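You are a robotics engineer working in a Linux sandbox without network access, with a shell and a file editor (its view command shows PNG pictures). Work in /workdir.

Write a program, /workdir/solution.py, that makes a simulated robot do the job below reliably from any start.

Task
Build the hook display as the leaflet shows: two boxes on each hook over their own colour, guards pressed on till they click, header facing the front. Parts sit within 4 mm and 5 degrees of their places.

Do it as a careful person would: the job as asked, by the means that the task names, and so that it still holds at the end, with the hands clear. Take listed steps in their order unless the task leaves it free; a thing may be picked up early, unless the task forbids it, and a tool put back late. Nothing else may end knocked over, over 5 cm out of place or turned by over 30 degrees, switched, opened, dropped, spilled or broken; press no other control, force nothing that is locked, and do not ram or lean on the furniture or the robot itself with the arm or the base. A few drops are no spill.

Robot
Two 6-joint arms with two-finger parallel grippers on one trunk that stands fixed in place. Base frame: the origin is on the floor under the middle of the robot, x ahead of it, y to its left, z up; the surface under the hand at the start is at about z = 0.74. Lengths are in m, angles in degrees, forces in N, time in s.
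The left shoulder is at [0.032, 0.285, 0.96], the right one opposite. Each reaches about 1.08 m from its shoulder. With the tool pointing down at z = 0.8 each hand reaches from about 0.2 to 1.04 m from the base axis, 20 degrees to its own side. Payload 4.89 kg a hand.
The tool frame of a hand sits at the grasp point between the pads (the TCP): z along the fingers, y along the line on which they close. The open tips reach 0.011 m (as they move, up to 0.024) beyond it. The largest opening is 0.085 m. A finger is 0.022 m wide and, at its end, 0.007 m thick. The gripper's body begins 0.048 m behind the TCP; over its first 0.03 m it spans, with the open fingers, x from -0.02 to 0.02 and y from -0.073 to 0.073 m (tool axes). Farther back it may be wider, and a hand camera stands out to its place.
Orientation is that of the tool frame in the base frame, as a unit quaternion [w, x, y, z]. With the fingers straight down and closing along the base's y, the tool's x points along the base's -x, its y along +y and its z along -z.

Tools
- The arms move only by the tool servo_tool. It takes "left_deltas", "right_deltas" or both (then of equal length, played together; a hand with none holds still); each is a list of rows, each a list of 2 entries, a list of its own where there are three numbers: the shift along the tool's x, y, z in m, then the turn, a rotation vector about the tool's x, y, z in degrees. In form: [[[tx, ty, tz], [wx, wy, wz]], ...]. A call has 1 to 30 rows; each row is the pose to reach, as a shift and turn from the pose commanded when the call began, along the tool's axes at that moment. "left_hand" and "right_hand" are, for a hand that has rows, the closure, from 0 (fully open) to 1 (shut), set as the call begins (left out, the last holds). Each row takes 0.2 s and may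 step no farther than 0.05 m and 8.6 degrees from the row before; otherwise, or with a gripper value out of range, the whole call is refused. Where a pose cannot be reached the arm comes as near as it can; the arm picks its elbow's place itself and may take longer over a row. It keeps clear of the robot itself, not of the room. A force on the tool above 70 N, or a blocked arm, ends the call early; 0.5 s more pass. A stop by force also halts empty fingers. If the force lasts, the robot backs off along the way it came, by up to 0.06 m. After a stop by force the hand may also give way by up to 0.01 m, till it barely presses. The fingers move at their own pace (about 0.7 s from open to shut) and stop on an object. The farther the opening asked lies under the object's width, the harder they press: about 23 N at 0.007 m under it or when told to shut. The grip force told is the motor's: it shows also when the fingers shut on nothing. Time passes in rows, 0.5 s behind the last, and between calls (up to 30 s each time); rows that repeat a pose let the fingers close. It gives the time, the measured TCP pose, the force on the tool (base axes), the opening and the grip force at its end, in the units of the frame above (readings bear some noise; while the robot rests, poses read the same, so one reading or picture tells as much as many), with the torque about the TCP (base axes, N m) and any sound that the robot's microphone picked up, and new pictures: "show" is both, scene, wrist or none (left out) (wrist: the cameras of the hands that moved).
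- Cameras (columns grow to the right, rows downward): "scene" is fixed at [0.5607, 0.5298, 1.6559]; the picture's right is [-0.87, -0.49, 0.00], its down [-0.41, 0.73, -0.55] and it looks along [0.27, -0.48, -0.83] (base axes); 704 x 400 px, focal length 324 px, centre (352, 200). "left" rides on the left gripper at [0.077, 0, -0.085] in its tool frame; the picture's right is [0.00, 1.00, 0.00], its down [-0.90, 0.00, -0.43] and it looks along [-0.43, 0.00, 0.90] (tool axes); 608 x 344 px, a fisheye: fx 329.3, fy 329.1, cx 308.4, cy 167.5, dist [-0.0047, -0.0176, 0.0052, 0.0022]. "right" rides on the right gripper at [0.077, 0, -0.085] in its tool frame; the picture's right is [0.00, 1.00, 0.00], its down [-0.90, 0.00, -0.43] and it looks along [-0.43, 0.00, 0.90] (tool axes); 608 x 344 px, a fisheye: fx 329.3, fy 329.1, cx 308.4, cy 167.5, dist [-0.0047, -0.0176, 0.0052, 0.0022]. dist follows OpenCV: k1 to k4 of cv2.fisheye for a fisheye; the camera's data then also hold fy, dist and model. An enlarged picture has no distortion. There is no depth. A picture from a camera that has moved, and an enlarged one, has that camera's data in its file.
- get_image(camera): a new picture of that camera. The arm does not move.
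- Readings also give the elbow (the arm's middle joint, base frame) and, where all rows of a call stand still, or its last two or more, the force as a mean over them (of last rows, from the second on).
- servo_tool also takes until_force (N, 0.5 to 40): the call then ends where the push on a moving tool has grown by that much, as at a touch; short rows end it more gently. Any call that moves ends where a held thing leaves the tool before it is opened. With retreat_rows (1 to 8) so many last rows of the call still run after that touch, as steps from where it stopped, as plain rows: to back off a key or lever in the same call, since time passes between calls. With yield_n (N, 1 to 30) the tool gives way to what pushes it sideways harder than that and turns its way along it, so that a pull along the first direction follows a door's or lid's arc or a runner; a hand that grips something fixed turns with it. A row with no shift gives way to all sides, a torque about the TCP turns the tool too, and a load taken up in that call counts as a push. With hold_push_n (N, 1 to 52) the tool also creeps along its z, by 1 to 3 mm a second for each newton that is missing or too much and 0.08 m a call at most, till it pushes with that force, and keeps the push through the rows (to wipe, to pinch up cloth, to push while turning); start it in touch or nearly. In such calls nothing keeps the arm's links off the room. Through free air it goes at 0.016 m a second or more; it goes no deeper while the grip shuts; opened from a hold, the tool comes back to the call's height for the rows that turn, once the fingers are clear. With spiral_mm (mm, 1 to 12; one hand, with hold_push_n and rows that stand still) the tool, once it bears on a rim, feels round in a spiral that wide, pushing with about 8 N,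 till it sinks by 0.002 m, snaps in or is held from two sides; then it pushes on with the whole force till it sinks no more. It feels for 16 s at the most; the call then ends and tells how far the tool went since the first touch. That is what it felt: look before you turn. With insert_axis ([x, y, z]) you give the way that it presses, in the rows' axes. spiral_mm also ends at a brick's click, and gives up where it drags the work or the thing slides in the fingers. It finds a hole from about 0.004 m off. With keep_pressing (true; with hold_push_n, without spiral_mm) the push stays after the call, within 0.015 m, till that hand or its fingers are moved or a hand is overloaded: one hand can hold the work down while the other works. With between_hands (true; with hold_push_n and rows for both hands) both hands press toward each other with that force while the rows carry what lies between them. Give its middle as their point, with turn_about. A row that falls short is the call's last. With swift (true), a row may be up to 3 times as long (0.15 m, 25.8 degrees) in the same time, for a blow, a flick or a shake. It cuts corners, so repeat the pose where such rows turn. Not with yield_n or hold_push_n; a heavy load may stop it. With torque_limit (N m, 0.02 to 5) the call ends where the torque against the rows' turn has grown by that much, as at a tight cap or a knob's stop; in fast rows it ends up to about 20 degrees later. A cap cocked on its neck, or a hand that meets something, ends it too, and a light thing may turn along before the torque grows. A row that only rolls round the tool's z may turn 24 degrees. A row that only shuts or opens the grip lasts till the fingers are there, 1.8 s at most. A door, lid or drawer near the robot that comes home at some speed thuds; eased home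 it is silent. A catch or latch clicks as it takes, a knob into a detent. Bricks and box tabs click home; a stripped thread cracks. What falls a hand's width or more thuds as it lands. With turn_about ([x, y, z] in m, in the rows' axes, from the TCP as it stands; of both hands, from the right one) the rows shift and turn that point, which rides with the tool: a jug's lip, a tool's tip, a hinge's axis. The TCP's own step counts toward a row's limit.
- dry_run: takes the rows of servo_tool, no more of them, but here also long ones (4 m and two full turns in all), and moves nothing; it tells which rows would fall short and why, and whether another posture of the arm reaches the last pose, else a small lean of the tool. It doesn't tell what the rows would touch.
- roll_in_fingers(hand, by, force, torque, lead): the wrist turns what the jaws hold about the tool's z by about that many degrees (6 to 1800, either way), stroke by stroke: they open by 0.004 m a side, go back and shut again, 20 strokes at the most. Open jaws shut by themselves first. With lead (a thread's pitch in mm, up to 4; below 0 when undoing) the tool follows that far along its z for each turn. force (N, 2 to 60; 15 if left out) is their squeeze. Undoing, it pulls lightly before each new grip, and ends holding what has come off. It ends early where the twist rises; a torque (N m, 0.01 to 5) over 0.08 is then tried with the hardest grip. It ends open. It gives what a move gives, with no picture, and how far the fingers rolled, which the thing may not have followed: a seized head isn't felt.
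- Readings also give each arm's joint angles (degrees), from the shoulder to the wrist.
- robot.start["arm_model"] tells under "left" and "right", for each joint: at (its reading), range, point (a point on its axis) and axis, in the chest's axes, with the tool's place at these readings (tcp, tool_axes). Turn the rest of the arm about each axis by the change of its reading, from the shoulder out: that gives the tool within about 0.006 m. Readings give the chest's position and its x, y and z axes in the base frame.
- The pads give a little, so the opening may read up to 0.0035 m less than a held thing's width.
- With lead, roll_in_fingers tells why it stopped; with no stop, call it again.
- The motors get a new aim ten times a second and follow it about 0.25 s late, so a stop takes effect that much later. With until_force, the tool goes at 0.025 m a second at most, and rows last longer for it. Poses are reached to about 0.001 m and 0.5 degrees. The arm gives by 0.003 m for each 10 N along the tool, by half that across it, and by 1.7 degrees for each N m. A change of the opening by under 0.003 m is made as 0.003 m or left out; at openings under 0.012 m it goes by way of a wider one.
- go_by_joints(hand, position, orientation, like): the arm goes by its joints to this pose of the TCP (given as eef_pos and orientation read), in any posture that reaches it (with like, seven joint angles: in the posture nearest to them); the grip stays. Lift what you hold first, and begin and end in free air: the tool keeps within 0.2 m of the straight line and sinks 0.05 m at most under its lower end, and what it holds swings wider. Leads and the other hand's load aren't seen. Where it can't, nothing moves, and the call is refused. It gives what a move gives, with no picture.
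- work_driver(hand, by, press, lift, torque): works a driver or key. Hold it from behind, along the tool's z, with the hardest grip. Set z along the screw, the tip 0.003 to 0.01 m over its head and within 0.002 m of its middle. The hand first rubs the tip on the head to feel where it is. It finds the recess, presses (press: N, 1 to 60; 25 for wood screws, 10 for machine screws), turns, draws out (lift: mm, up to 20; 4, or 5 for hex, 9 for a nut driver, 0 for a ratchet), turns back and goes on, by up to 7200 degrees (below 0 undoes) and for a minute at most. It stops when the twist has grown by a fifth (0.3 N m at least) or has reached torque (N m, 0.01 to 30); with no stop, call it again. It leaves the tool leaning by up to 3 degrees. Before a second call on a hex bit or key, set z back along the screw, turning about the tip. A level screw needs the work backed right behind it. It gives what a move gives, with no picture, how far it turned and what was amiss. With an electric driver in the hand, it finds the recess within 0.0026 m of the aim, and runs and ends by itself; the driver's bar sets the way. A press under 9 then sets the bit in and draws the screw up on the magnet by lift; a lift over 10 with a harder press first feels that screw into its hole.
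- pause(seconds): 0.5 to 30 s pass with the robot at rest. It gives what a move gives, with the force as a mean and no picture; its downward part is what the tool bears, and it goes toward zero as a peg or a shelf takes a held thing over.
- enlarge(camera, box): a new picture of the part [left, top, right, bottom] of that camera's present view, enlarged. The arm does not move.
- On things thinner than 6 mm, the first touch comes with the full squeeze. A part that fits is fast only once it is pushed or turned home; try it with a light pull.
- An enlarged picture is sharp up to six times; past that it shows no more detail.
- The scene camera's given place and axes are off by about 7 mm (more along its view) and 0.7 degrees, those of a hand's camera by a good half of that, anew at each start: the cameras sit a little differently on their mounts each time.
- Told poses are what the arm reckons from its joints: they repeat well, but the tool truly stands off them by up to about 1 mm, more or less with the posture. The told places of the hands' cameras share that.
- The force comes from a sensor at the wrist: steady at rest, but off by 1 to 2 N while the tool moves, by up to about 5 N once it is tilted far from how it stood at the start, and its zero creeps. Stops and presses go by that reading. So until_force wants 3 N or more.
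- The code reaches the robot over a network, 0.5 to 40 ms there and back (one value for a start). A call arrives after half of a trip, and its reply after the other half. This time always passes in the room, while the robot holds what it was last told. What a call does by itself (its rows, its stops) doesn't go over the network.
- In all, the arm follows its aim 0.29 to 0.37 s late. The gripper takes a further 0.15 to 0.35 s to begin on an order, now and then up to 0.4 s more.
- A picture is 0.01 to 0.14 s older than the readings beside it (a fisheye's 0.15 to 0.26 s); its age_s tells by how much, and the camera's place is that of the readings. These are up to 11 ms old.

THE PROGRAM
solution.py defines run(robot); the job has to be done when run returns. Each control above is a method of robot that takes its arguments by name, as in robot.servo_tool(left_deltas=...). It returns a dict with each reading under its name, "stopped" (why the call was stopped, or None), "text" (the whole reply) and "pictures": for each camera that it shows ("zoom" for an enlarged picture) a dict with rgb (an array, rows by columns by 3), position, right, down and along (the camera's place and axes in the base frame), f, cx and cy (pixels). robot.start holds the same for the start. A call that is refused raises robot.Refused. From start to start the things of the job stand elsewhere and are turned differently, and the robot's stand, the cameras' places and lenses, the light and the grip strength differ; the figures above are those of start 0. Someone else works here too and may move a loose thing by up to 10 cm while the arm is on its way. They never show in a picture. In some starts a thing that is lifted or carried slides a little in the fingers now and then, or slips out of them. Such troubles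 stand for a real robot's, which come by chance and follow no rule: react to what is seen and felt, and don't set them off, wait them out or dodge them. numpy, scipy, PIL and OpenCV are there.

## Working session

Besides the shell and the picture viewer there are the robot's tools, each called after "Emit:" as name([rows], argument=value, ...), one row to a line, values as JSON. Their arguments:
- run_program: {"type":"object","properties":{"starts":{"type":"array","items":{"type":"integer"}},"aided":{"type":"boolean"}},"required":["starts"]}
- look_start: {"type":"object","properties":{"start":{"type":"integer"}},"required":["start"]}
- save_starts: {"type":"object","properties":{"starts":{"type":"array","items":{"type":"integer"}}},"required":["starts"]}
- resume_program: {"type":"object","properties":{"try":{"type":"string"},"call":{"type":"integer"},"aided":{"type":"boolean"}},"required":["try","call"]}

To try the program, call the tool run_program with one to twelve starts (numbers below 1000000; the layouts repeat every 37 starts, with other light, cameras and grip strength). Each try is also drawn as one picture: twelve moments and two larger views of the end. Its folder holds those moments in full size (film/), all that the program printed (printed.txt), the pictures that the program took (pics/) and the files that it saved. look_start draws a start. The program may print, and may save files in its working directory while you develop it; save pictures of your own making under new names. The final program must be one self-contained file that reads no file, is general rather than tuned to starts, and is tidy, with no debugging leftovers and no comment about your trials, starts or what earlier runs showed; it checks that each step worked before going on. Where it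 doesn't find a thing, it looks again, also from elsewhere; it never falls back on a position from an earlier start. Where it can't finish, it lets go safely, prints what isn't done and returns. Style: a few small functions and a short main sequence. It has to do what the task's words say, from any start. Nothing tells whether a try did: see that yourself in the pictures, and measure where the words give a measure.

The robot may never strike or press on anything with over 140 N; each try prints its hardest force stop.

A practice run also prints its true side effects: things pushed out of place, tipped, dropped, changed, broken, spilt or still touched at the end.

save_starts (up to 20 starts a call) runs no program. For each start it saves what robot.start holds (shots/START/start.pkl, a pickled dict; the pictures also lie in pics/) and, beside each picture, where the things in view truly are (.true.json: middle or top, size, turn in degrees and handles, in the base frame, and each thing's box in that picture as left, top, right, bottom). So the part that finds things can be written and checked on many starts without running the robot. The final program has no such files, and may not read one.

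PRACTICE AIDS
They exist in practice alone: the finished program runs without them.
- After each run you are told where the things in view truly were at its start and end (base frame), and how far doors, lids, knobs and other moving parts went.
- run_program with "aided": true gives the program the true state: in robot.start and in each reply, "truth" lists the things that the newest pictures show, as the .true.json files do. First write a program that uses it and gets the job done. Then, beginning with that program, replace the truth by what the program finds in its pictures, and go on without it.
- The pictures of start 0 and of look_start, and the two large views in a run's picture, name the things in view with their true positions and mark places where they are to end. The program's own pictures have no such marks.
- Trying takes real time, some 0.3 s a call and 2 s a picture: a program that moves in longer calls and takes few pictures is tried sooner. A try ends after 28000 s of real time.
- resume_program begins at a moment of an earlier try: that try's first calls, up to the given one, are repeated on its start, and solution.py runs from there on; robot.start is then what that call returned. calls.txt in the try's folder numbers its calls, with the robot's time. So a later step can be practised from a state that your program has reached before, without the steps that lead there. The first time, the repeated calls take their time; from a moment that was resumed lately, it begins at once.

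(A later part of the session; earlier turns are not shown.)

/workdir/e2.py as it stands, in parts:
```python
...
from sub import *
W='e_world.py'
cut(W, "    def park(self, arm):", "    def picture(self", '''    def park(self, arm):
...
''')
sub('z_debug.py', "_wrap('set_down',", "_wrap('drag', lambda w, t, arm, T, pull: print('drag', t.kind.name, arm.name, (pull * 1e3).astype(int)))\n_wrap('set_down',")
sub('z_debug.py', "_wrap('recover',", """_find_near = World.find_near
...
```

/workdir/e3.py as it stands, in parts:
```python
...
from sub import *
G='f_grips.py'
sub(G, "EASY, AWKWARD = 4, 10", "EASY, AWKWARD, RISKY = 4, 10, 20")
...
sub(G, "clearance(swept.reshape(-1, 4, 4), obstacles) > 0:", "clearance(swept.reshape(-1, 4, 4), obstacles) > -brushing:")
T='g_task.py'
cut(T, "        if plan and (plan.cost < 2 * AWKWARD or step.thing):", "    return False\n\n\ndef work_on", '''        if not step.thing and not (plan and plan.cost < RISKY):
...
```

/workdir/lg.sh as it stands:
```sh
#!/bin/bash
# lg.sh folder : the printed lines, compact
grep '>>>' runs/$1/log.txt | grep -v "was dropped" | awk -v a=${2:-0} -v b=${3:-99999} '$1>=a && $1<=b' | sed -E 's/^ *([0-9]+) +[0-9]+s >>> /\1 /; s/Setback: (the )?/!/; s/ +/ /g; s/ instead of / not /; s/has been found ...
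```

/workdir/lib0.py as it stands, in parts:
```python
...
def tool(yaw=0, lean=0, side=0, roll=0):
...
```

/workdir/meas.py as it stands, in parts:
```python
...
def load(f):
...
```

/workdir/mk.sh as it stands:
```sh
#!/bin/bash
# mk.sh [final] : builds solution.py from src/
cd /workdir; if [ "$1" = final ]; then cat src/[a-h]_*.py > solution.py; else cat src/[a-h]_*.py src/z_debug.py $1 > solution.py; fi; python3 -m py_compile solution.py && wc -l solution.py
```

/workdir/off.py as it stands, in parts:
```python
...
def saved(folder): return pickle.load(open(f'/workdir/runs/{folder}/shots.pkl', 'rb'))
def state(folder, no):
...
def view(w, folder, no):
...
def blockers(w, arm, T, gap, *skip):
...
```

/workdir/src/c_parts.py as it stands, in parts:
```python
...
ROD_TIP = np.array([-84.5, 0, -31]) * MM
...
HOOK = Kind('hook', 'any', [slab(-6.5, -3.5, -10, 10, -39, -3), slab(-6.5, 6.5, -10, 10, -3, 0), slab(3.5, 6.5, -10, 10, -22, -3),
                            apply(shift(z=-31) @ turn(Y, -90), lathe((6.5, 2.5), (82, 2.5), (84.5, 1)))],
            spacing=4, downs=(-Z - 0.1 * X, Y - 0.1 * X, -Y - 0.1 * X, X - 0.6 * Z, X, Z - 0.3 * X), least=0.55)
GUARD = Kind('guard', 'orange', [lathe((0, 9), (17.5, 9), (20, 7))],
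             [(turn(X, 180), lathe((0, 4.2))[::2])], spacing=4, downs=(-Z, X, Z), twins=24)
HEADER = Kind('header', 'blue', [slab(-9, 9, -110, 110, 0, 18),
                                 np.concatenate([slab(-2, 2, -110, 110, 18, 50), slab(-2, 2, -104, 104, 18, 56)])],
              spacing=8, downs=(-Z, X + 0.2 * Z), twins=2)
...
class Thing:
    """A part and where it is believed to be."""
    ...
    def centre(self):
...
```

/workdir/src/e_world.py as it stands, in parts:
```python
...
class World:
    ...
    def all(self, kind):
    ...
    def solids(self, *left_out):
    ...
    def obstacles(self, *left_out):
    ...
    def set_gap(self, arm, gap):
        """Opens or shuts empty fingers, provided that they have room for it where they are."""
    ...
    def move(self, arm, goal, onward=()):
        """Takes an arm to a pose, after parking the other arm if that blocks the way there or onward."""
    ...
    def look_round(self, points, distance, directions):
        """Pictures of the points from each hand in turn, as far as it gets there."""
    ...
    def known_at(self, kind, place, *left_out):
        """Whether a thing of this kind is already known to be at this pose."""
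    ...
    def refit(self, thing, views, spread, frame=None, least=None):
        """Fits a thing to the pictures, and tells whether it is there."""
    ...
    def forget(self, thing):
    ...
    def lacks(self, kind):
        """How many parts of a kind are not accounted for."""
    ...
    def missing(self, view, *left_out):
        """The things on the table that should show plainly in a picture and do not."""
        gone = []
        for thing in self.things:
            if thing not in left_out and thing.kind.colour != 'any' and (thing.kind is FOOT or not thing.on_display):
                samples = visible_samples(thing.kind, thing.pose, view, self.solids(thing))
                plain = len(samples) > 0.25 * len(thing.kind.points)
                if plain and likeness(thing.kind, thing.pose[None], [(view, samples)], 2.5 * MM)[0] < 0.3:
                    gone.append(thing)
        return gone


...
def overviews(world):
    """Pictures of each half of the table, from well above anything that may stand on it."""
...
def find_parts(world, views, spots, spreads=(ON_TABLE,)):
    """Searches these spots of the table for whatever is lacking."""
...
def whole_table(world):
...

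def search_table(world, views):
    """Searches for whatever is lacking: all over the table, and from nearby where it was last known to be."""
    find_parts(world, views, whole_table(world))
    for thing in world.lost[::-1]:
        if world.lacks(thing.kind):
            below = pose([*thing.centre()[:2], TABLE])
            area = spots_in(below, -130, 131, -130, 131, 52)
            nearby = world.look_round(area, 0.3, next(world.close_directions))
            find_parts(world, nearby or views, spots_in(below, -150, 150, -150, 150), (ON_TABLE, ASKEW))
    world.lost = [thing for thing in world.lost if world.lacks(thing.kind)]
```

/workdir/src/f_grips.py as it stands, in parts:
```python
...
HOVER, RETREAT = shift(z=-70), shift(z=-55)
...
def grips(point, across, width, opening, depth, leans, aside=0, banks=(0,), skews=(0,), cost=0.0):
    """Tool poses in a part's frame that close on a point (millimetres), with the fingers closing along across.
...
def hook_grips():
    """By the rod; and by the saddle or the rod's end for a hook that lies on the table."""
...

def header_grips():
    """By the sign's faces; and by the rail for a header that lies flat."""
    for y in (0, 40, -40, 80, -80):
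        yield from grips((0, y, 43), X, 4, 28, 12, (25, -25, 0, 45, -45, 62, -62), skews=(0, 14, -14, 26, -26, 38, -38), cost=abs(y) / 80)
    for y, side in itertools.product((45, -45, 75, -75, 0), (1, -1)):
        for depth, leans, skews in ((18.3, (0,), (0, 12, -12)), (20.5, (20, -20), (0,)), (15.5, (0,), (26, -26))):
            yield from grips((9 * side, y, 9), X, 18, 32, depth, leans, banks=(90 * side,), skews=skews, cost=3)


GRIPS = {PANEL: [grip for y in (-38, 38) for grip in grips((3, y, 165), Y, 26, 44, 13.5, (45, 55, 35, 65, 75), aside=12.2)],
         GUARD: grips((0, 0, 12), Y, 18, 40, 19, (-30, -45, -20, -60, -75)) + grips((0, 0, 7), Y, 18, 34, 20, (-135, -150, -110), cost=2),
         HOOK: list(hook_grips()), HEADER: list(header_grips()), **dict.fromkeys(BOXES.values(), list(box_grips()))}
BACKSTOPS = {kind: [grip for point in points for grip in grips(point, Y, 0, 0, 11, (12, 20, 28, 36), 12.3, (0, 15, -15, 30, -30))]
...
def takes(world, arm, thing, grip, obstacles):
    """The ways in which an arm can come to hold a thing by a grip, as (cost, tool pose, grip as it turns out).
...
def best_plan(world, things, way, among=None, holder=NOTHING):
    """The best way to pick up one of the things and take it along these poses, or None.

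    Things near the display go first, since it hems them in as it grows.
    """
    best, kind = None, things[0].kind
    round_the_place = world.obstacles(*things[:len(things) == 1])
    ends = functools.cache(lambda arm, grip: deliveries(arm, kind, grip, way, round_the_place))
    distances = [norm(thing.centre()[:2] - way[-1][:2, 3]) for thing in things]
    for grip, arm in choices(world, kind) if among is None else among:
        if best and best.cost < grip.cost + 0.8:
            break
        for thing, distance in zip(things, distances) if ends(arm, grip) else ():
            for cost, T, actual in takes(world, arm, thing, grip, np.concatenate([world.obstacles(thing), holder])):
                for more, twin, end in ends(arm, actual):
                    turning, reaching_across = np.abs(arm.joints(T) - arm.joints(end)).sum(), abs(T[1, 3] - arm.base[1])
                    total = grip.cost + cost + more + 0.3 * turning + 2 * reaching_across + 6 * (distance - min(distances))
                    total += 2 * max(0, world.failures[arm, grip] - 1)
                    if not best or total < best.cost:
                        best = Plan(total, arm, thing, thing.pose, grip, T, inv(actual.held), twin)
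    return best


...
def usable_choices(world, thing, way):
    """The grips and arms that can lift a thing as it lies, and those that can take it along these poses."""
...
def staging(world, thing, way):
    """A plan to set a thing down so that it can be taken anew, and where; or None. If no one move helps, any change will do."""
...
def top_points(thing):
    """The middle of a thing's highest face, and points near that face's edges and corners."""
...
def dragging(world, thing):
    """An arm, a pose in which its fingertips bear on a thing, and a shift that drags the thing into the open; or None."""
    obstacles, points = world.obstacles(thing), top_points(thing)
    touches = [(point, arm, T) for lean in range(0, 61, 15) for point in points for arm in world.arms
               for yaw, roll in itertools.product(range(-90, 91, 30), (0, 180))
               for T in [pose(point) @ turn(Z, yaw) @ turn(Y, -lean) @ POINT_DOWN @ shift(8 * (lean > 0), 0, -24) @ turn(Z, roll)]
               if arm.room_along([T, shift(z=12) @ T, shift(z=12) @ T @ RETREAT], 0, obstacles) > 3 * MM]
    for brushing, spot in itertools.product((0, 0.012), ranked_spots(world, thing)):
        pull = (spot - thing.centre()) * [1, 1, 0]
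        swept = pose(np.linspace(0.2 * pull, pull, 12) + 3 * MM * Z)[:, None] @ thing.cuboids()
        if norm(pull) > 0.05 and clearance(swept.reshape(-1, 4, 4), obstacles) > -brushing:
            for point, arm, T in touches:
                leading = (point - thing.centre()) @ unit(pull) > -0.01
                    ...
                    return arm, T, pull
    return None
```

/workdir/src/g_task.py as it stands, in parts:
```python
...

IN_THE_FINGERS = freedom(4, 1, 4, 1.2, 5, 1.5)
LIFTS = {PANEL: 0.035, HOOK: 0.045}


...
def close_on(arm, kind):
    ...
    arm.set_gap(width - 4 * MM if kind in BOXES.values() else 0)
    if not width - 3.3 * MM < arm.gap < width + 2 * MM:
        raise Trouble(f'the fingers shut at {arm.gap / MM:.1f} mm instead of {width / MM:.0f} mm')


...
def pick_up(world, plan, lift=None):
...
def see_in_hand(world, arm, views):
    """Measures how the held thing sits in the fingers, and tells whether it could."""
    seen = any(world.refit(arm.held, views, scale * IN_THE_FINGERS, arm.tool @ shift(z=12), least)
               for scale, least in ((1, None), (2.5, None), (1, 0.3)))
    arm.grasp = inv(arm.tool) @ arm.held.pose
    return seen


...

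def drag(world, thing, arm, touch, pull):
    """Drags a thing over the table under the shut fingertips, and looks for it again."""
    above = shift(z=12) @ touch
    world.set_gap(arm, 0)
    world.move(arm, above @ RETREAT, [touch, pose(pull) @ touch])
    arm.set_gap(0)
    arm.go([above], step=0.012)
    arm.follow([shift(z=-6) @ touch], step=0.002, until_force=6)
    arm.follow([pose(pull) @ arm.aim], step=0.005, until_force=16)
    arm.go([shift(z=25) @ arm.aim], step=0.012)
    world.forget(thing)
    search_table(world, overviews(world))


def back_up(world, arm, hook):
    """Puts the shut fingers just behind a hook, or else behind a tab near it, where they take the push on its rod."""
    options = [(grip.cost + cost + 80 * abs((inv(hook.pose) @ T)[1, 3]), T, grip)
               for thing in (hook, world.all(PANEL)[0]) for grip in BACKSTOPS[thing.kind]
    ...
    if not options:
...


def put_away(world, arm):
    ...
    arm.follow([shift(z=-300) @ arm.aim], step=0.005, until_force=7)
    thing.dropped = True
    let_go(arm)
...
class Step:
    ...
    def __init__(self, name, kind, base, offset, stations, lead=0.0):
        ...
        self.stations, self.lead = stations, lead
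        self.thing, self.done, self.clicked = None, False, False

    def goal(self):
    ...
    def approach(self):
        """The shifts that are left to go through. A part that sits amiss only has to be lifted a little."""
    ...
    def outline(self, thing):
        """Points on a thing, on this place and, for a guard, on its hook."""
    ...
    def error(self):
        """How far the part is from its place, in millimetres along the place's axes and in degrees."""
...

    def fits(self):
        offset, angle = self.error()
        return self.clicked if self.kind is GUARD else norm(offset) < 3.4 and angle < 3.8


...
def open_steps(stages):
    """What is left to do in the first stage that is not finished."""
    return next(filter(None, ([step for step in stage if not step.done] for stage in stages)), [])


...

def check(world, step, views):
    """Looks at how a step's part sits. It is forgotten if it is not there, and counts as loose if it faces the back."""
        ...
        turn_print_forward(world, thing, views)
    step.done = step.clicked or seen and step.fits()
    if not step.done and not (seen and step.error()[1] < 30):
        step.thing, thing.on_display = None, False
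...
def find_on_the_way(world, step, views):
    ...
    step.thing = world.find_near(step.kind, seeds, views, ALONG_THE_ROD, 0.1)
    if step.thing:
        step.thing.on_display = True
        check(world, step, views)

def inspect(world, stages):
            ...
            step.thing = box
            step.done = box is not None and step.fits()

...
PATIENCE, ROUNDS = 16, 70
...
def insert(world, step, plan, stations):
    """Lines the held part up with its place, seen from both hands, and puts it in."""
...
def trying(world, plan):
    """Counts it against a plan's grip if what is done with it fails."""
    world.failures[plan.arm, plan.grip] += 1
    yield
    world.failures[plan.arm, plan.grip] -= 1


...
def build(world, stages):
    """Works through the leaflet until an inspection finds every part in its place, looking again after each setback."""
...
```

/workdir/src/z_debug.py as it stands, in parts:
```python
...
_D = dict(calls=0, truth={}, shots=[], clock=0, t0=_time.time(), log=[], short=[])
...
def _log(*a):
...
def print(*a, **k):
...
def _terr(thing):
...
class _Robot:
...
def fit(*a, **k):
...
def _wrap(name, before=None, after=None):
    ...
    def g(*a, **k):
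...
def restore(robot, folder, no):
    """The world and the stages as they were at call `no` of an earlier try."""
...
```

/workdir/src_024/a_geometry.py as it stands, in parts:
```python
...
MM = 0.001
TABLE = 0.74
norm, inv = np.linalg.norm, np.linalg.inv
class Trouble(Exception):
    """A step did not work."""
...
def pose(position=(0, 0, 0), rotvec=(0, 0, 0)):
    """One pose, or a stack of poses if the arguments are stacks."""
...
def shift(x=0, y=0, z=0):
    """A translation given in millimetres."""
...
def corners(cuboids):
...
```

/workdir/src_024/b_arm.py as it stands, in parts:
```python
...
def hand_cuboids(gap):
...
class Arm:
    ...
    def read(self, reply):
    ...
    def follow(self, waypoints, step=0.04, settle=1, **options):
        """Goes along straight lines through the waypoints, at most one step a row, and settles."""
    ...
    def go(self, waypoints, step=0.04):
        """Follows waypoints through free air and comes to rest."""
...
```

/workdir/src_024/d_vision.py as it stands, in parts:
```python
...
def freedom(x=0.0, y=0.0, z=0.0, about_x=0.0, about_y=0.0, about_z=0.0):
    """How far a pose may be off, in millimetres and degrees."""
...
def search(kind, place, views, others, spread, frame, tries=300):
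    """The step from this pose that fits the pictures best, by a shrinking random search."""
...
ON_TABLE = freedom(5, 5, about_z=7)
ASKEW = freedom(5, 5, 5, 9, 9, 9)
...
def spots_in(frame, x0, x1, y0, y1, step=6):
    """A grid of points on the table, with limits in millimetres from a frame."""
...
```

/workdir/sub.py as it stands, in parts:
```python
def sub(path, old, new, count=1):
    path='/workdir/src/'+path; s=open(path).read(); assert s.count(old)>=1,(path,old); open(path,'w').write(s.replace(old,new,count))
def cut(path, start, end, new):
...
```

```bash
cd /workdir && grep -h -A1 "PICK.*box" runs/02[245]*/log.txt >/dev/null; python3 - <<'E'
import glob,re,collections,numpy as np
G=collections.defaultdict(list)
for f in glob.glob('/workdir/runs/02[245]*/log.txt')+glob.glob('/workdir/runs/019*/log.txt'):
    held=None
    for l in open(f):
        if 'PICK' in l: held=l.split('PICK ')[1].split(' left')[0].split(' right')[0].split()[-1]
        m=re.search(r'   gap ([\d.]+)',l)
        if m: G[held, round(float(m[1])/6)].append(float(m[1]))
for k,v in sorted(G.items()): print(k,len(v),min(v),np.median(v),max(v))
E
grep -n "refit header\|PICK header\|handover\|shut at" runs/025_start7[4-9]/log.txt | grep -A4 -B1 "handover" | cut -c6-190 | sed 's/log.txt:[0-9]*://' | head -50
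```

```text
('box', 4) 2 21.6 21.65 21.7
('box', 7) 197 40.3 43.5 43.7
('box', 8) 143 49.0 49.2 49.8
('guard', 3) 86 16.3 17.5 18.1
('header', 1) 30 3.8 4.0 4.2
('header', 3) 6 17.9 19.4 19.8
('hook', 1) 99 4.3 4.4 4.6
('hook', 2) 4 12.5 12.7 12.9
('hook', 3) 2 19.9 19.9 19.9
('panel', 4) 28 25.5 25.6 25.7
025_start75/486 1122s    refit header [486] q 0.67 ok [-0.8  0.5 -0.1] [0.1 0.2 0. ] E [-0.6  1.8 -0.1] tilt 0
025_start75/1018 2663s >>> handover
025_start75/1018 2663s PICK header right grip 595 cost 24.1 [1024.7  -71.6  747. ]
025_start75/1022 2676s    refit header [1022] q 0.82 ok [ 1.3 -0.6 -0.3] [-0.1  0.2  0.1] E [ 0.   0.8 -0.3] tilt 100
025_start75/1029 2692s PICK header left grip 95 cost 4.4 [865.5 169.3 880.7]
025_start75/1034 2699s    refit header [1033, 1034] q 0.63 ok [ 0.1  1.1 -0.2] [ 0.1 -0.   0.1] E [ 0.6  0.4 -0.5] tilt 45

025_start76/828 1917s    refit header [828] q 0.65 ok [-0.   0.3 -0.2] [ 0.  -0.2  0.1] E [-0.4  0.4 -0.2] tilt 0
025_start76/904 2064s >>> handover
025_start76/904 2064s PICK header left grip 586 cost 9.3 [1024.6  108.4  747. ]
025_start76/907 2077s    refit header [907] q 0.94 ok [ 0.2  0.4 -0.2] [-0.1 -0.2  0. ] E [-1.1 -0.2 -0.1] tilt 100
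025_start76/912 2085s >>> Setback: the fingers shut at 20.9 mm instead of 18 mm.
025_start76/983 2257s PICK header left grip 18 cost 3.4 [1009.2  109.5  768. ]

025_start77/453 1042s    refit header [453] q 0.54 ok [-0.5 -0.1 -0.2] [-0.1 -0.2  0. ] E [-0.6 -1.6 -0.2] tilt 0
025_start77/489 1119s >>> handover
025_start77/489 1119s PICK header left grip 571 cost 9.1 [973.4  64.6 747. ]
025_start77/492 1139s    refit header [492] q 0.84 ok [-0.5 -0.8 -0.3] [-0.1  0.  -0.1] E [-1.1 -2.2 -0.2] tilt 100
025_start77/497 1148s >>> Setback: the fingers shut at 20.1 mm instead of 18 mm.
025_start77/526 1212s >>> handover
025_start77/526 1212s PICK header left grip 571 cost 9.2 [977.4  64.1 746.8]
025_start77/529 1229s    refit header [529] q 0.86 ok [-0.4 -0.9 -0.2] [-0.1 -0.  -0. ] E [-1.  -1.7 -0.5] tilt 100
025_start77/534 1237s >>> Setback: the fingers shut at 20.1 mm instead of 18 mm.
025_start77/561 1297s >>> handover
025_start77/561 1297s PICK header left grip 573 cost 8.9 [982.   63.1 746.5]
025_start77/564 1314s    refit header [564] q 0.77 ok [ 1.3 -0.1 -0.2] [ 0.  -0.   0.1] E [ 0.3 -2.  -0.6] tilt 100
025_start77/571 1327s PICK header right grip 55 cost 5.6 [816.4 205.4 879.2]
025_start77/575 1334s    refit header [574, 575] q 0.41 FAILED [0. 0. 0.] [ 0. -0. -0.] E [-2.7 -0.8  5.2] tilt 60

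025_start77/607 1406s    refit header [593, 596, 598, 602, 605, 607] q 0.45 FAILED [0. 0. 0.] [ 0. -0. -0.] E [-1.5 -5.3 10.3] tilt 100
025_start77/617 1429s >>> handover
025_start77/617 1429s PICK header left grip 573 cost 8.9 [988.2  66.  747. ]
025_start77/620 1447s    refit header [620] q 0.77 ok [ 0.9 -0.5 -0.2] [-0.   0.1  0. ] E [ 0.1 -1.5 -0.2] tilt 100
025_start77/625 1455s >>> Setback: the fingers shut at 20.1 mm instead of 18 mm.
025_start77/652 1514s >>> handover
025_start77/652 1514s PICK header left grip 515 cost 9.3 [993.6  65.1 746.8]
025_start77/655 1531s    refit header [655] q 0.84 ok [-0.5 -0.6 -0.2] [-0.  -0.2 -0.1] E [-0.9 -1.5 -0.4] tilt 100
025_start77/662 1548s PICK header right grip 396 cost 5.0 [810.4 192.7 879.3]
025_start77/666 1554s    refit header [665, 666] q 0.59 ok [ 4.2 -2.  -7.6] [ 0.8 -1.  -1.6] E [ 3.7 -2.5 -1.6] tilt 58

025_start77/698 1625s    refit header [684, 687, 689, 693, 696, 698] q 0.44 FAILED [0. 0. 0.] [-0. -0.  0.] E [-3.7 -0.   9. ] tilt 100
025_start77/708 1648s >>> handover
025_start77/708 1648s PICK header left grip 515 cost 9.4 [1000.8   64.   747. ]
025_start77/711 1668s    refit header [711] q 0.88 ok [-0.6 -1.7 -0.3] [-0.1  0.  -0. ] E [-0.8 -1.8 -0.3] tilt 100
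025_start77/718 1683s PICK header right grip 396 cost 5.0 [810.7 191.  879.1]
025_start77/722 1690s    refit header [721, 722] q 0.59 ok [ 4.3 -2.3 -7.8] [ 0.4 -1.3 -1.5] E [ 3.  -3.2 -1.7] tilt 58

025_start77/752 1752s    refit header [740, 742, 744, 748, 750, 752] q 0.39 FAILED [0. 0. 0.] [-0. -0. -0.] E [-2.7 -3.6  8.7] tilt 100
025_start77/762 1778s >>> handover
025_start77/762 1778s PICK header left grip 517 cost 9.4 [1006.2   64.9  747. ]
```

```bash
cd /workdir && cp -r src src_025 && cat > t.py <<'E'
exec(open('/workdir/off.py').read())
for F,(a,b) in (('025_start77',(574,575)),('025_start77',(665,666)),('025_start77',(721,722)),('025_start75',(1033,1034))):
    w,st=state(F,b); V=[view(w,F,a),view(w,F,b)]; arm=[x for x in w.arms if x.held][0]; t=arm.held
    _D['last']=V[1].truth
    out=[]
    for sp in (IN_THE_FINGERS, 2.5*IN_THE_FINGERS, freedom(4,3,4,10,10,6), freedom(6,3,6,9,12,5), freedom(8,3,8,9,12,5)):
        p,q=fit(t.kind,t.pose,V,w.solids(t),sp,arm.tool@shift(z=12)); T=Thing(t.kind,p)
        out.append('%.2f %.0f %s'%(q,np.degrees(np.arccos(p[2,2])),_terr(T)[2:-7]))
    print(F,b,_terr(t)[-8:],out)
E
python3 t.py
```

```text
025_start77 575  tilt 60 ['0.41 45 [ 6.1  0.8 -0.8] ', '0.61 38 [  6.1 -11.3   0.5] ', '0.62 57 [-0.  -6.7  2.8] ', '0.69 60 [ 0.1 -0.7  0.8] ', '0.60 38 [  6.  -11.3   0.5] ']
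025_start77 666  tilt 58 ['0.59 45 [ 3.7 -2.5 -1.6] ', '0.72 57 [ 0.5  0.  -0.1] ', '0.75 58 [ 0.5 -0.  -0.2] ', '0.75 58 [ 0.6  0.  -0.2] ', '0.75 58 [ 0.6  0.  -0.2] ']
025_start77 722  tilt 58 ['0.59 44 [ 3.  -3.2 -1.7] ', '0.59 44 [ 3.2 -3.  -1.7] ', '0.74 58 [-0.2 -0.5 -0.3] ', '0.73 58 [-0.3 -0.6 -0.2] ', '0.75 58 [-0.3 -0.6 -0.3] ']
025_start75 1034  tilt 45 ['0.63 45 [ 0.6  0.4 -0.5] ', '0.59 47 [ 2.9  2.5 -2.9] ', '0.63 45 [ 0.5  0.5 -0.5] ', '0.53 46 [ 2.2  1.3 -2.3] ', '0.61 47 [ 3.3 -4.  -3.4] ']
```

```bash
cd /workdir && cat > e1.py <<'E'
import sys; sys.path.insert(0,'/workdir')
from sub import *
# rail grips stay wedged as they were taken
sub('f_grips.py','''        for depth, leans, skews in ((18.3, (0,), (0, 12, -12)), (20.5, (20, -20), (0,)), (15.5, (0,), (26, -26))):
            yield from grips((9 * side, y, 9), X, 18, 32, depth, leans, banks=(90 * side,), skews=skews, cost=3)
''','''        yield from grips((9 * side, y, 9), X, 18, 32, 18.3, (0,), banks=(90 * side,), cost=3)
        yield from grips((9 * side, y, 9), X, 18, 32, 20.5, (20, -20), banks=(90 * side,), cost=3)
        yield from grips((9 * side, y, 9), X, 19.5, 38, 18.3, (0,), banks=(78 * side, 102 * side), cost=4)
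''')
sub('g_task.py','if not width - 3.3 * MM < arm.gap < width + 2 * MM:','if abs(arm.gap - width) > 2.4 * MM:')
sub('g_task.py','''    seen = any(world.refit(arm.held, views, scale * IN_THE_FINGERS, arm.tool @ shift(z=12), least)
               for scale, least in ((1, None), (2.5, None), (1, 0.3)))
''','''    faint = 0.3 if arm.held.kind is GUARD else 0.4
    seen = any(world.refit(arm.held, views, spread, arm.tool @ shift(z=12), least)
               for spread, least in ((IN_THE_FINGERS, None), (SLID, None), (IN_THE_FINGERS, faint)))
''')
sub('g_task.py','IN_THE_FINGERS = freedom(4, 1, 4, 1.2, 5, 1.5)\n','IN_THE_FINGERS = freedom(4, 1, 4, 1.2, 5, 1.5)\nSLID = freedom(10, 2.5, 10, 5, 12, 4)\n')
# doubtful things are searched for anew
for f in ('b_arm.py','c_parts.py','e_world.py','g_task.py','z_debug.py'):
    s=open('/workdir/src/'+f).read().replace('.dropped','.doubtful'); open('/workdir/src/'+f,'w').write(s)
s=open('/workdir/drop.py').read().replace('.dropped','.doubtful'); open('/workdir/drop.py','w').write(s)
sub('g_task.py','''    """Counts it against a plan's grip if what is done with it fails."""
    world.failures[plan.arm, plan.grip] += 1
    yield
    world.failures[plan.arm, plan.grip] -= 1
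''','''    """If what is done by a plan fails, that counts against its grip, and its thing has to be looked for anew."""
    try:
        yield
    except Trouble:
        world.failures[plan.arm, plan.grip] += 1
        plan.thing.doubtful = True
        raise
''')
sub('f_grips.py','total += 2 * max(0, world.failures[arm, grip] - 1)','total += 2 * max(0, world.failures[arm, grip] - 1)')
cut('e_world.py','def search_table(world, views):',None,'''def search_near(world, thing, views):
    """Searches round the place where a thing seems to be or last was, with further pictures from nearby."""
    below = pose([*thing.centre()[:2], TABLE])
    area = thing.outline() if thing in world.things else spots_in(below, -130, 131, -130, 131, 52)
    nearby = world.look_round(area, 0.3, next(world.close_directions))
    if thing in world.things:
        world.forget(thing)
    find_parts(world, nearby + views, spots_in(below, -150, 150, -150, 150), (ON_TABLE, ASKEW))


def search_table(world, views):
    """Searches all over the table for whatever is lacking, and then from nearby."""
    known, lost = len(world.things), world.lost[::-1]
    find_parts(world, views, whole_table(world))
    for thing in world.things[known:] + lost:
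        if thing in world.things or world.lacks(thing.kind):
            search_near(world, thing, views)
    world.lost = [thing for thing in world.lost if world.lacks(thing.kind)]
''')
sub('e_world.py','''        """The things on the table that should show plainly in a picture and do not."""''','''        """The things on the table that are near the camera, should show plainly in its picture and do not."""''')
sub('e_world.py','''                plain = len(samples) > 0.25 * len(thing.kind.points)
''','''                plain = len(samples) > 0.25 * len(thing.kind.points) and norm(thing.centre() - view.told[:3, 3]) < 0.33
''')
E
python3 e1.py; cat sub.py; (python3 lying.py header 14 3 v 2>&1 | cut -c1-150)
```

```text
def sub(path, old, new, count=1):
    path='/workdir/src/'+path; s=open(path).read(); assert s.count(old)>=1,(path,old); open(path,'w').write(s.replace(old,new,count))
def cut(path, start, end, new):
    path='/workdir/src/'+path; s=open(path).read(); a=s.index(start); b=s.index(end,a) if end else len(s); open(path,'w').write(s[:a]+new+s[b:])
38 header posture 1 at [-55  28  16] yaw 81 ['drag left [  5 301] lean 15', 'handover 6 4'] 12 s
44 header posture 1 at [111 154   0] yaw 101 ['handover 7 6'] 5 s
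45 header posture 1 at [ 94 437   0] yaw -95 ['handover 7 3'] 6 s
46 header posture 1 at [-52 271   0] yaw 118 ['handover 6 2'] 4 s
47 header posture 1 at [-66 270   0] yaw 131 ['handover 7 3'] 5 s
48 header posture 1 at [117 239   0] yaw -63 ['handover 7 4'] 9 s
38 header posture 1 at [210  70   0] yaw 93 ['drag left [-230  319] lean 45', 'handover 6 2'] 8 s
44 header posture 1 at [110  10   0] yaw -90 ['NONE'] 6 s
45 header posture 1 at [ 55 233   0] yaw -133 ['handover 8 3'] 8 s
46 header posture 1 at [-11 107  15] yaw 87 ['handover 7 4'] 5 s
47 header posture 1 at [115 127   0] yaw -87 ['handover 7 3'] 5 s
48 header posture 1 at [164 278   0] yaw 114 ['handover 7 5'] 5 s
38 header posture 1 at [146  87   0] yaw 105 ['drag left [-136  302] lean 15', 'handover 6 4'] 10 s
44 header posture 1 at [124 114   0] yaw -91 ['handover 8 2'] 4 s
header {'drag handover': 3, 'handover': 10, 'NONE': 1}
```

```bash
cd /workdir && ./lg.sh 025_start75 480 1100 900; echo; awk '$1>=555 && $1<=572' runs/025_start75/log.txt | cut -c1-160; ./lg.sh 025_start76 380 700 900; ./lg.sh 025_start80 680 900 700; python3 - <<'E'
exec(open('/workdir/off.py').read())
for F in ('025_start75','025_start76','025_start80'): print(F,[(s['no'],s['tag'][0]) for s in saved(F)['states'] if 400<s['no']<800])
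E
```

```text
493 DROP header [937 -65 938]|522 amiss front teal box [-5.5 0.2 0.7] 0.6|522 amiss rear teal box [-5. 0.1 0.5] 0.9|559 drag header left [-18 259 0]|582 drag header left [-18 257 0]|603 drag header left [-21 258 0]|625 drag header left [-21 257 0]|646 drag header left [-22 260 0]|668 drag header left [-22 259 0]|689 drag header left [-24 261 0]|711 drag header left [-26 261 0]|732 drag header left [-27 263 0]|754 drag header left [-29 265 0]|775 drag header left [-31 295 0]|798 drag header left [-33 296 0]|820 drag header left [-35 328 0]|843 drag header left [-37 329 0]|865 drag header left [-38 270 0]|887 drag header left [-40 361 0]|909 drag header left [-42 362 0]|932 drag header left [-43 273 0]|953 drag header left [-45 275 0]|975 drag header left [-46 277 0]|996 drag header left [-48 278 0]|1018 handover|1065 amiss front yellow box [-4.2 0.1 0.5] 0.4|1099 The display is built.|


555 1257s    open right [836.  -23.2 801.5] [-1.9  1.1  0.6]
559 1261s    refit panel [558, 559] q 0.94 ok [-0.  0. -0.] [ 0.   0.  -0.1] E [-0.1  0.2  1.2] tilt 1
559 1261s    refit teal box [558, 559] q 0.84 ok [ 0.  -0.3 -2.6] [ 0.  -1.3  0.5] E [ 0.3  0.4 -1.1] tilt 2
559 1261s CHECK front teal box [ 2.3 -0.  -1. ] 1.4 deg done
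559 1261s >>> drag header left [-18 259   0]
563 1275s    stopped: row 6 (left hand): the force on the tool changed by as much as was asked; the comman
393 DROP guard [ 740 -265 840]|424 amiss rear yellow box [-3.5 0.1 0.1] 1.5|443 drag guard right [-11 -58 0]|464 drag guard right [-13 -60 0]|486 drag guard right [-15 -60 0]|506 drag guard right [-19 -62 0]|528 drag guard right [-19 -62 0]|548 drag guard right [-19 -62 0]|570 drag guard right [-19 -62 0]|590 drag guard right [-20 -62 0]|612 drag guard right [-19 -62 0]|632 drag guard right [-19 -61 0]|654 drag guard right [-20 -62 0]|674 drag guard right [-22 -63 0]|696 drag guard right [-22 -63 0]|

690 DROP guard [768 -24 864]|719 amiss rear yellow box [-3.6 0.3 0.2] 2.9|738 drag guard left [ 2 159 0]|764 drag guard left [ 3 160 0]|786 drag guard left [ 3 160 0]|810 drag guard left [ 3 160 0]|832 drag guard left [ 3 160 0]|856 drag guard left [ 3 160 0]|878 drag guard left [ 3 160 0]|

025_start75 [(403, 'i'), (413, 'w'), (432, 'w'), (457, 'w'), (483, 'w'), (494, 'r'), (512, 'i'), (522, 'w'), (541, 'w'), (559, 'w'), (582, 'w'), (603, 'w'), (625, 'w'), (646, 'w'), (668, 'w'), (689, 'w'), (711, 'w'), (732, 'w'), (754, 'w'), (775, 'w'), (798, 'w')]
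025_start76 [(414, 'i'), (424, 'w'), (443, 'w'), (464, 'w'), (486, 'w'), (506, 'w'), (528, 'w'), (548, 'w'), (570, 'w'), (590, 'w'), (612, 'w'), (632, 'w'), (654, 'w'), (674, 'w'), (696, 'w'), (716, 'w'), (738, 'w'), (758, 'w'), (780, 'w')]
025_start80 [(402, 'i'), (412, 'w'), (427, 'r'), (449, 'i'), (459, 'w'), (468, 'r'), (487, 'i'), (497, 'w'), (505, 'r'), (522, 'i'), (532, 'w'), (552, 'r'), (570, 'i'), (580, 'w'), (600, 'w'), (622, 'w'), (636, 'w'), (653, 'w'), (680, 'w'), (691, 'r'), (709, 'i'), (719, 'w'), (738, 'w'), (764, 'w'), (786, 'w')]
```

```bash
cd /workdir && cat > e2.py <<'E'
import sys; sys.path.insert(0,'/workdir')
from sub import *
cut('g_task.py','def drag(world','def back_up','''def drag(world, thing, arm, touch, pull):
    """Drags a thing over the table under the shut fingertips, and looks for it again."""
    above = shift(z=12) @ touch
    world.set_gap(arm, 0)
    world.move(arm, above @ RETREAT, [touch, pose(pull) @ touch])
    arm.set_gap(0)
    arm.go([above], step=0.012)
    arm.follow([shift(z=-6) @ touch], step=0.002, until_force=6)
    arm.follow([pose(pull) @ arm.aim], step=0.008, hold_push_n=8, insert_axis=(-touch[2, :3]).tolist())
    arm.go([shift(z=25) @ arm.tool], step=0.012)
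    world.forget(thing)
    search_table(world, overviews(world))
    if world.known_at(thing.kind, thing.pose):
        raise Trouble(f'the {thing.kind.name} did not come along')


''')
sub('f_grips.py','''    for brushing, spot in itertools''','''    touches.sort(key=lambda touch: touch[2][2, 2] + 0.1 * world.dice.random())
    for brushing, spot in itertools''')
# re-seating
sub('g_task.py','''        self.thing, self.done, self.clicked = None, False, False
''','''        self.thing, self.done, self.clicked, self.corrections = None, False, False, 0
''')
sub('g_task.py','''    def fits(self):
        offset, angle = self.error()
        return self.clicked if self.kind is GUARD else norm(offset) < 3.4 and angle < 3.8
''','''    def fits(self, distance=4.0, angle=5.0):
        offset, tilt = self.error()
        return self.clicked if self.kind is GUARD else norm(offset) < distance and tilt < angle

    def settled(self):
        """Whether the part fits with some margin, or is as near as correcting it has been able to get it."""
        return self.fits(3.4, 3.8) or self.corrections >= 4 and self.fits(7, 10)
''')
sub('g_task.py','''    step.done = step.clicked or seen and step.fits()
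''','''    if seen and step.kind is HOOK:
        thing.pose = thing.pose @ pose(ROD_TIP) @ pose(rotvec=-np.arcsin(thing.pose[2, 1]) * X) @ pose(-ROD_TIP)
    step.done = step.clicked or seen and step.settled()
''')
sub('g_task.py','step.done = box is not None and step.fits()','step.done = box is not None and step.settled()')
sub('g_task.py','''    if step.thing:
        pick_up(world, plan, step.goal''','''    if step.thing:
        step.corrections += 1
        pick_up(world, plan, step.goal''')
sub('g_task.py','for step in stage if not step.done]\n    except','for step in stage if not (step.done and step.fits())]\n    except')
E
python3 e2.py; cat > exp4.py <<'E'

def _pick_state(robot, cands):
    p = np.array(robot.start['left_eef_pos'] + robot.start['right_eef_pos'] if isinstance(robot.start['left_eef_pos'], list) else np.r_[robot.start['left_eef_pos'], robot.start['right_eef_pos']])
    def d(c):
        S = pickle.load(open(f'/workdir/runs/{c[0]}/shots.pkl', 'rb')); s = [s for s in S['states'] + S['shots'] if s['no'] == c[1]][0]
        return norm(np.r_[s['tools']['left'][:3, 3], s['tools']['right'][:3, 3]] - p)
    return min(cands, key=d)
def _run(robot):
    w, stages = restore(robot, *_pick_state(robot, _CANDS)); _D['stages'] = stages
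    build(w, stages, *_ARGS)
    print('open', [s.name for s in open_steps(stages)])
E
cat > c1.py <<'E'
_CANDS = [('025_start75', 559), ('025_start76', 443), ('025_start80', 738)]; _ARGS = (); ROUNDS = 4
_wrap('search_table', lambda w, v: _log('   truth', [(t['name'], (np.array(t['centre']) * 1e3).astype(int).tolist(), t['tilt']) for t in _D['last'] if t['name'] in ('header sign', 'tip guard')]))
E
./mk.sh "exp4.py c1.py"
```

```text
1942 solution.py
```

```bash
cd /workdir && cat > e3.py <<'E'
import sys; sys.path.insert(0,'/workdir')
from sub import *
sub('g_task.py','''    if seen and step.kind is HOOK:
        thing.pose = thing.pose @ pose(ROD_TIP) @ pose(rotvec=-np.arcsin(thing.pose[2, 1]) * X) @ pose(-ROD_TIP)
    step.done = step.clicked or seen and step.settled()
''','''    step.done = step.clicked or seen and step.settled()
    if step.done and step.kind is HOOK:
        thing.pose = plumb(thing.pose)
''')
sub('g_task.py','''def check(world, step, views):''','''def plumb(hook):
    """A hook's pose without its roll about the rod, which what hangs on the rod does not share."""
    return hook @ pose(ROD_TIP, -np.arcsin(hook[2, 1]) * X) @ pose(-ROD_TIP)


def check(world, step, views):''')
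E
python3 e3.py; ./mk.sh "exp4.py c1.py"
```

```text
1947 solution.py
```

Emit:
resume_program(try="025_start76", call=443, aided=true)

```text
start 76: the program ran to its end; ended at 1337 s after 166 calls; force stops 0; side effects: none; picture: runs/026_start76/film.png
truly, at the start (base frame, m): peg panel middle [1.02, -0.343, 0.835], turned -82.0 degrees; header sign middle [0.963, 0.113, 0.768], turned 87.0 degrees; display hook middle [0.883, -0.275, 0.779], turned -112.0 degrees; lens wipes box middle [0.656, 0.148, 0.787], turned -100.0 degrees; lens wipes box middle [0.885, 0.252, 0.787], turned -116.0 degrees; display hook middle [0.865, -0.321, 0.779], turned -112.0 degrees; shoe wipes box middle [0.702, 0.268, 0.787], turned -14.0 degrees; shoe wipes box middle [0.886, 0.106, 0.787], turned 36.0 degrees; display hook middle [0.846, -0.368, 0.779], turned -112.0 degrees; stain wipes box middle [0.646, -0.026, 0.787], turned -86.0 degrees; stain wipes box middle [0.721, 0.134, 0.787], turned -97.0 degrees; tip guard middle [0.651, -0.233, 0.75], turned -83.0 degrees; tip guard middle [0.8, -0.424, 0.75], turned 116.0 degrees; tip guard middle [0.716, -0.368, 0.75], turned -66.0 degrees; display foot middle [0.795, -0.1, 0.763], turned -90.0 degrees
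truly, at the end (base frame, m): peg panel middle [0.834, -0.1, 0.845], turned -90.0 degrees; header sign middle [0.963, 0.113, 0.768], turned 87.0 degrees; display hook middle [0.795, -0.176, 0.895], turned -90.0 degrees; lens wipes box middle [0.808, -0.023, 0.847], turned -90.0 degrees; lens wipes box middle [0.782, -0.023, 0.847], turned -90.0 degrees; display hook middle [0.795, -0.023, 0.895], turned -90.0 degrees; shoe wipes box middle [0.784, -0.099, 0.847], turned -90.0 degrees; shoe wipes box middle [0.807, -0.099, 0.847], turned 90.0 degrees; display hook middle [0.795, -0.099, 0.895], turned -90.0 degrees; stain wipes box middle [0.805, -0.176, 0.847], turned -90.0 degrees; stain wipes box middle [0.782, -0.176, 0.847], turned -90.0 degrees; tip guard middle [0.751, -0.023, 0.883], turned -91.0 degrees; tip guard middle [0.796, -0.259, 0.748], turned -75.0 degrees; tip guard middle [0.751, -0.099, 0.883], turned -92.0 degrees; display foot middle [0.795, -0.1, 0.763], turned -90.0 degrees; hook rest middle [0.89, -0.332, 0.768], turned -112.0 degrees
TRUE panel 1.1; hook 2.1; box 1 -0 -2 -1 1 -1 2.5; guard 77.0; header 307.4
443 drag guard right [-11 -58   0] | 474 !guard did not come along. | 500 amiss front yellow box [-3.8 -0.   0.9] 0.2 | 519 drag guard right [-17 -52   0] | 550 !guard did not come along. | 576 drag guard right [-18 -52   0] | 606 !guard did not come along. | 606 open ['guard over red'] ...  | real 1734 s
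```

```bash
cd /workdir; awk '$1>=443 && $1<=476' runs/026_start76/log.txt | cut -c1-220 | head -30; sed -n 444,456p runs/026_start76/calls.txt; ls runs/026_start76 runs/026_start76/film
```

```text
443   0s >>> drag guard right [-11 -58   0]
448 965s    stopped: row 11 (right hand): the force on the tool changed by as much as was asked; the comm
464 1001s    truth [('header sign', [963, 113, 768], 0), ('tip guard', [751, -23, 883], 92), ('tip guard', [794, -259, 748], 90), ('tip guard', [751, -100, 883], 92)]
464 1001s    find guard [([792, -258, 748], 'E [-1.4  0.2  0.9] tilt 90', [-1.0, 0.0, -0.0])]
474 1024s    find guard [([792, -259, 748], 'E [-1.2 -0.3  0.9] tilt 90', [-1.0, 0.0, -0.0])]
474 1024s >>> Setback: the guard did not come along.
474 1024s RECOVER
444 953.7 s servo_tool
445 959.7 s servo_tool
446 960.6 s servo_tool
447 962.7 s servo_tool
448 965.4 s servo_tool
449 967.9 s servo_tool
450 969.4 s servo_tool
451 973.5 s servo_tool
452 977.7 s servo_tool
453 977.7 s enlarge
454 981.0 s servo_tool
455 981.0 s enlarge
456 986.0 s servo_tool
runs/026_start76:
calls.txt
film
film.png
log.txt
pics
printed.txt
shots.pkl
solution.py

runs/026_start76/film:
00_0s.png
01_42s.png
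02_107s.png
03_162s.png
04_237s.png
05_343s.png
06_475s.png
07_660s.png
08_914s.png
09_1071s.png
10_1256s.png
11_1337s.png
```

View /workdir/runs/026_start76/film.png

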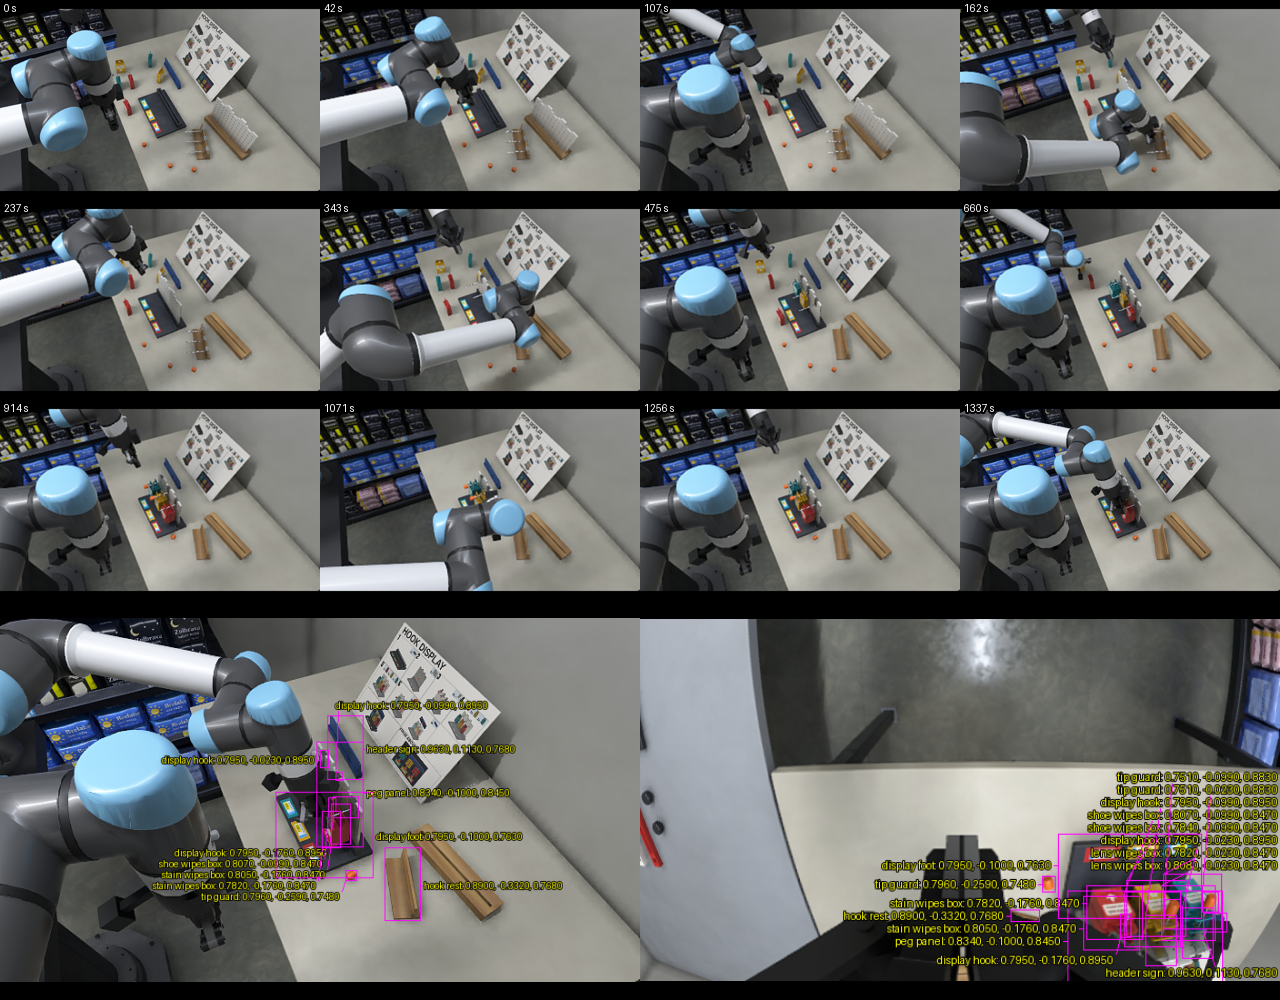

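```bash
cd /workdir && cat > t.py <<'E'
exec(open('/workdir/off.py').read())
w,stages=state('025_start76',443); t=[g for g in w.all(GUARD) if not g.on_display][0]; step=open_steps(stages)[0]
print(np.round(t.pose[:3]*[1,1,1,1000],2))
way=[*(step.goal() @ step.approach()[:-1]), step.goal()]
L,D=usable_choices(w,t,way); print(len(L),len(D))
arm=w.arms[1]
for gi,grip in enumerate(GRIPS[GUARD]):
    tw=min(GUARD.twins,key=lambda tw:(t.pose@tw@grip.taken)[2,2]); T=t.pose@tw@grip.taken
    f=corners(T @ np.concatenate([hand_cuboids(gap)[:12] for gap in (grip.width, grip.opening)]))
    print(gi,np.round(T[:3,2],2),np.round(T[2,0],1),'low %.1f cover %.1f'%((f[:,2].min()-TABLE)*1e3,grip.cover*1e3),blockers(w,arm,T,grip.opening,t),len(takes(w,arm,t,grip,w.obstacles(t))))
a,T,pull=dragging(w,t); print(np.round(T[:3]*[1,1,1,1000],2), top_points(t)*1e3, (corners(T@hand_cuboids(0)[:2])[:,2].min())*1e3)
E
python3 t.py
```

```text
[[   0.     0.4   -0.9  795.6]
 [   0.    -0.9   -0.4 -248.5]
 [  -1.    -0.    -0.   748.9]]
0 22
0 [ 0.8  0.4 -0.5] -0.9 low -2.1 cover 4.9 [('foot', np.float64(-4.8), 2), ('furniture', np.float64(-15.3), 16)] 0
1 [ 0.8  0.4 -0.5] 0.9 low -2.1 cover 4.9 [('foot', np.float64(-4.8), 8)] 0
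2 [ 0.6  0.3 -0.7] -0.7 low -0.9 cover 4.9 [('foot', np.float64(-5.4), 2)] 0
3 [ 0.6  0.3 -0.7] 0.7 low -0.9 cover 4.9 [('foot', np.float64(-5.4), 8)] 0
4 [ 0.8  0.4 -0.3] -0.9 low -2.5 cover 4.9 [('foot', np.float64(-8.6), 5), ('furniture', np.float64(-41.1), 16)] 0
5 [ 0.8  0.4 -0.3] 0.9 low -2.5 cover 4.9 [('foot', np.float64(-8.6), 11), ('furniture', np.float64(-3.6), 15)] 0
6 [ 0.5  0.2 -0.9] -0.5 low 0.7 cover 4.9 [('foot', np.float64(-6.0), 2)] 0
7 [ 0.5  0.2 -0.9] 0.5 low 0.7 cover 4.9 [('foot', np.float64(-6.0), 8)] 0
8 [ 0.2  0.1 -1. ] -0.3 low 2.1 cover 4.9 [('foot', np.float64(-5.9), 2)] 0
9 [ 0.2  0.1 -1. ] 0.3 low 2.1 cover 4.9 [('foot', np.float64(-5.9), 8), ('panel', np.float64(-6.4), 16)] 0
10 [-0.6 -0.3 -0.7] 0.7 low -0.2 cover 3.9 unreachable 0
11 [-0.6 -0.3 -0.7] -0.7 low -0.2 cover 3.9 unreachable 0
12 [-0.8 -0.4 -0.5] 0.9 low -1.6 cover 3.9 unreachable 0
13 [-0.8 -0.4 -0.5] -0.9 low -1.6 cover 3.9 unreachable 0
14 [-0.3 -0.1 -0.9] 0.3 low 2.5 cover 3.9 [('foot', np.float64(-7.2), 2), ('panel', np.float64(-25.5), 14), ('red box', np.float64(-25.2), 5), ('hook', np.float64(-1.8), 14), ('red box', np.float64(-18.0), 5)] 0
15 [-0.3 -0.1 -0.9] -0.3 low 2.5 cover 3.9 [('foot', np.float64(-7.2), 8), ('panel', np.float64(-25.5), 14), ('red box', np.float64(-25.2), 11), ('hook', np.float64(-1.8), 14), ('red box', np.float64(-18.0), 11)] 0
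[[  -0.    -1.     0.   786.6]
 [  -1.     0.     0.3 -266.7]
 [  -0.3    0.    -1.   778.8]] [[ 786.6 -252.8  757.7]] 753.5854350079306
```

```bash
cd /workdir && cat > e1.py <<'E'
import sys; sys.path.insert(0,'/workdir')
from sub import *
sub('f_grips.py','''def header_grips():''','''def guard_grips():
    """By the sides; and spare ones, by the sides or the ends, for a guard that lies close to something."""
    yield from grips((0, 0, 12), Y, 18, 40, 19, (-30, -45, -20, -60, -75))
    yield from grips((0, 0, 7), Y, 18, 34, 20, (-135, -150, -110), cost=2)
    for z in (15, 5):
        yield from grips((0, 0, z), Y, 18, 26, 20, (-60, -75, -90, -105, -120), cost=4)
    for aside in (0, 5, -5):
        yield from grips((0, 0, 10), Y, 20, 30, 20, (0,), aside, banks=(90,), cost=3)


def header_grips():''')
sub('f_grips.py','''         GUARD: grips((0, 0, 12), Y, 18, 40, 19, (-30, -45, -20, -60, -75)) + grips((0, 0, 7), Y, 18, 34, 20, (-135, -150, -110), cost=2),
         HOOK: list(hook_grips()), HEADER: list(header_grips()), **dict''','''         HOOK: list(hook_grips()), GUARD: list(guard_grips()), HEADER: list(header_grips()),
         **dict''')
E
python3 e1.py; cat > t.py <<'E'
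exec(open('/workdir/off.py').read())
for F,no in (('025_start76',443),('025_start76',464),('025_start80',738)):
    w,stages=state(F,no); step=open_steps(stages)[0]
    t=min([g for g in w.all(GUARD) if not g.on_display],key=lambda g:norm(g.centre()-w.table[:3,3]))
    way=[*(step.goal() @ step.approach()[:-1]), step.goal()]
    t0=time.time(); L,D=usable_choices(w,t,way); r=staging(w,t,way)
    print((t.centre()-w.table[:3,3])*1e3,len(L),len(D),r and ([g is r[0].grip for g in GRIPS[GUARD]].index(True),r[0].cost,np.round(r[1][:3,2:],2).T), time.time()-t0)
E
python3 t.py; python3 lying.py guard 30 1 | cut -c1-150; ./mk.sh "exp4.py c1.py"
```

```text
[  -8.3 -151.1    8.9] 5 55 (40, np.float64(7.1595710775150865), array([[ 1. ,  0. ,  0. ],
       [ 0.8, -0.3,  0.8]])) 4.72554087638855
[  -6.8 -149.9    8.9] 4 55 (40, np.float64(7.944735999265974), array([[ 1. ,  0. ,  0. ],
       [ 0.8, -0.3,  0.8]])) 4.577594518661499
[-52.9  50.   24.9] 6 50 (38, np.float64(8.49954314558561), array([[1. , 0. , 0. ],
       [0.8, 0.2, 0.8]])) 4.749783039093018
guard {'direct': 23, 'stage direct': 7}
1957 solution.py
```

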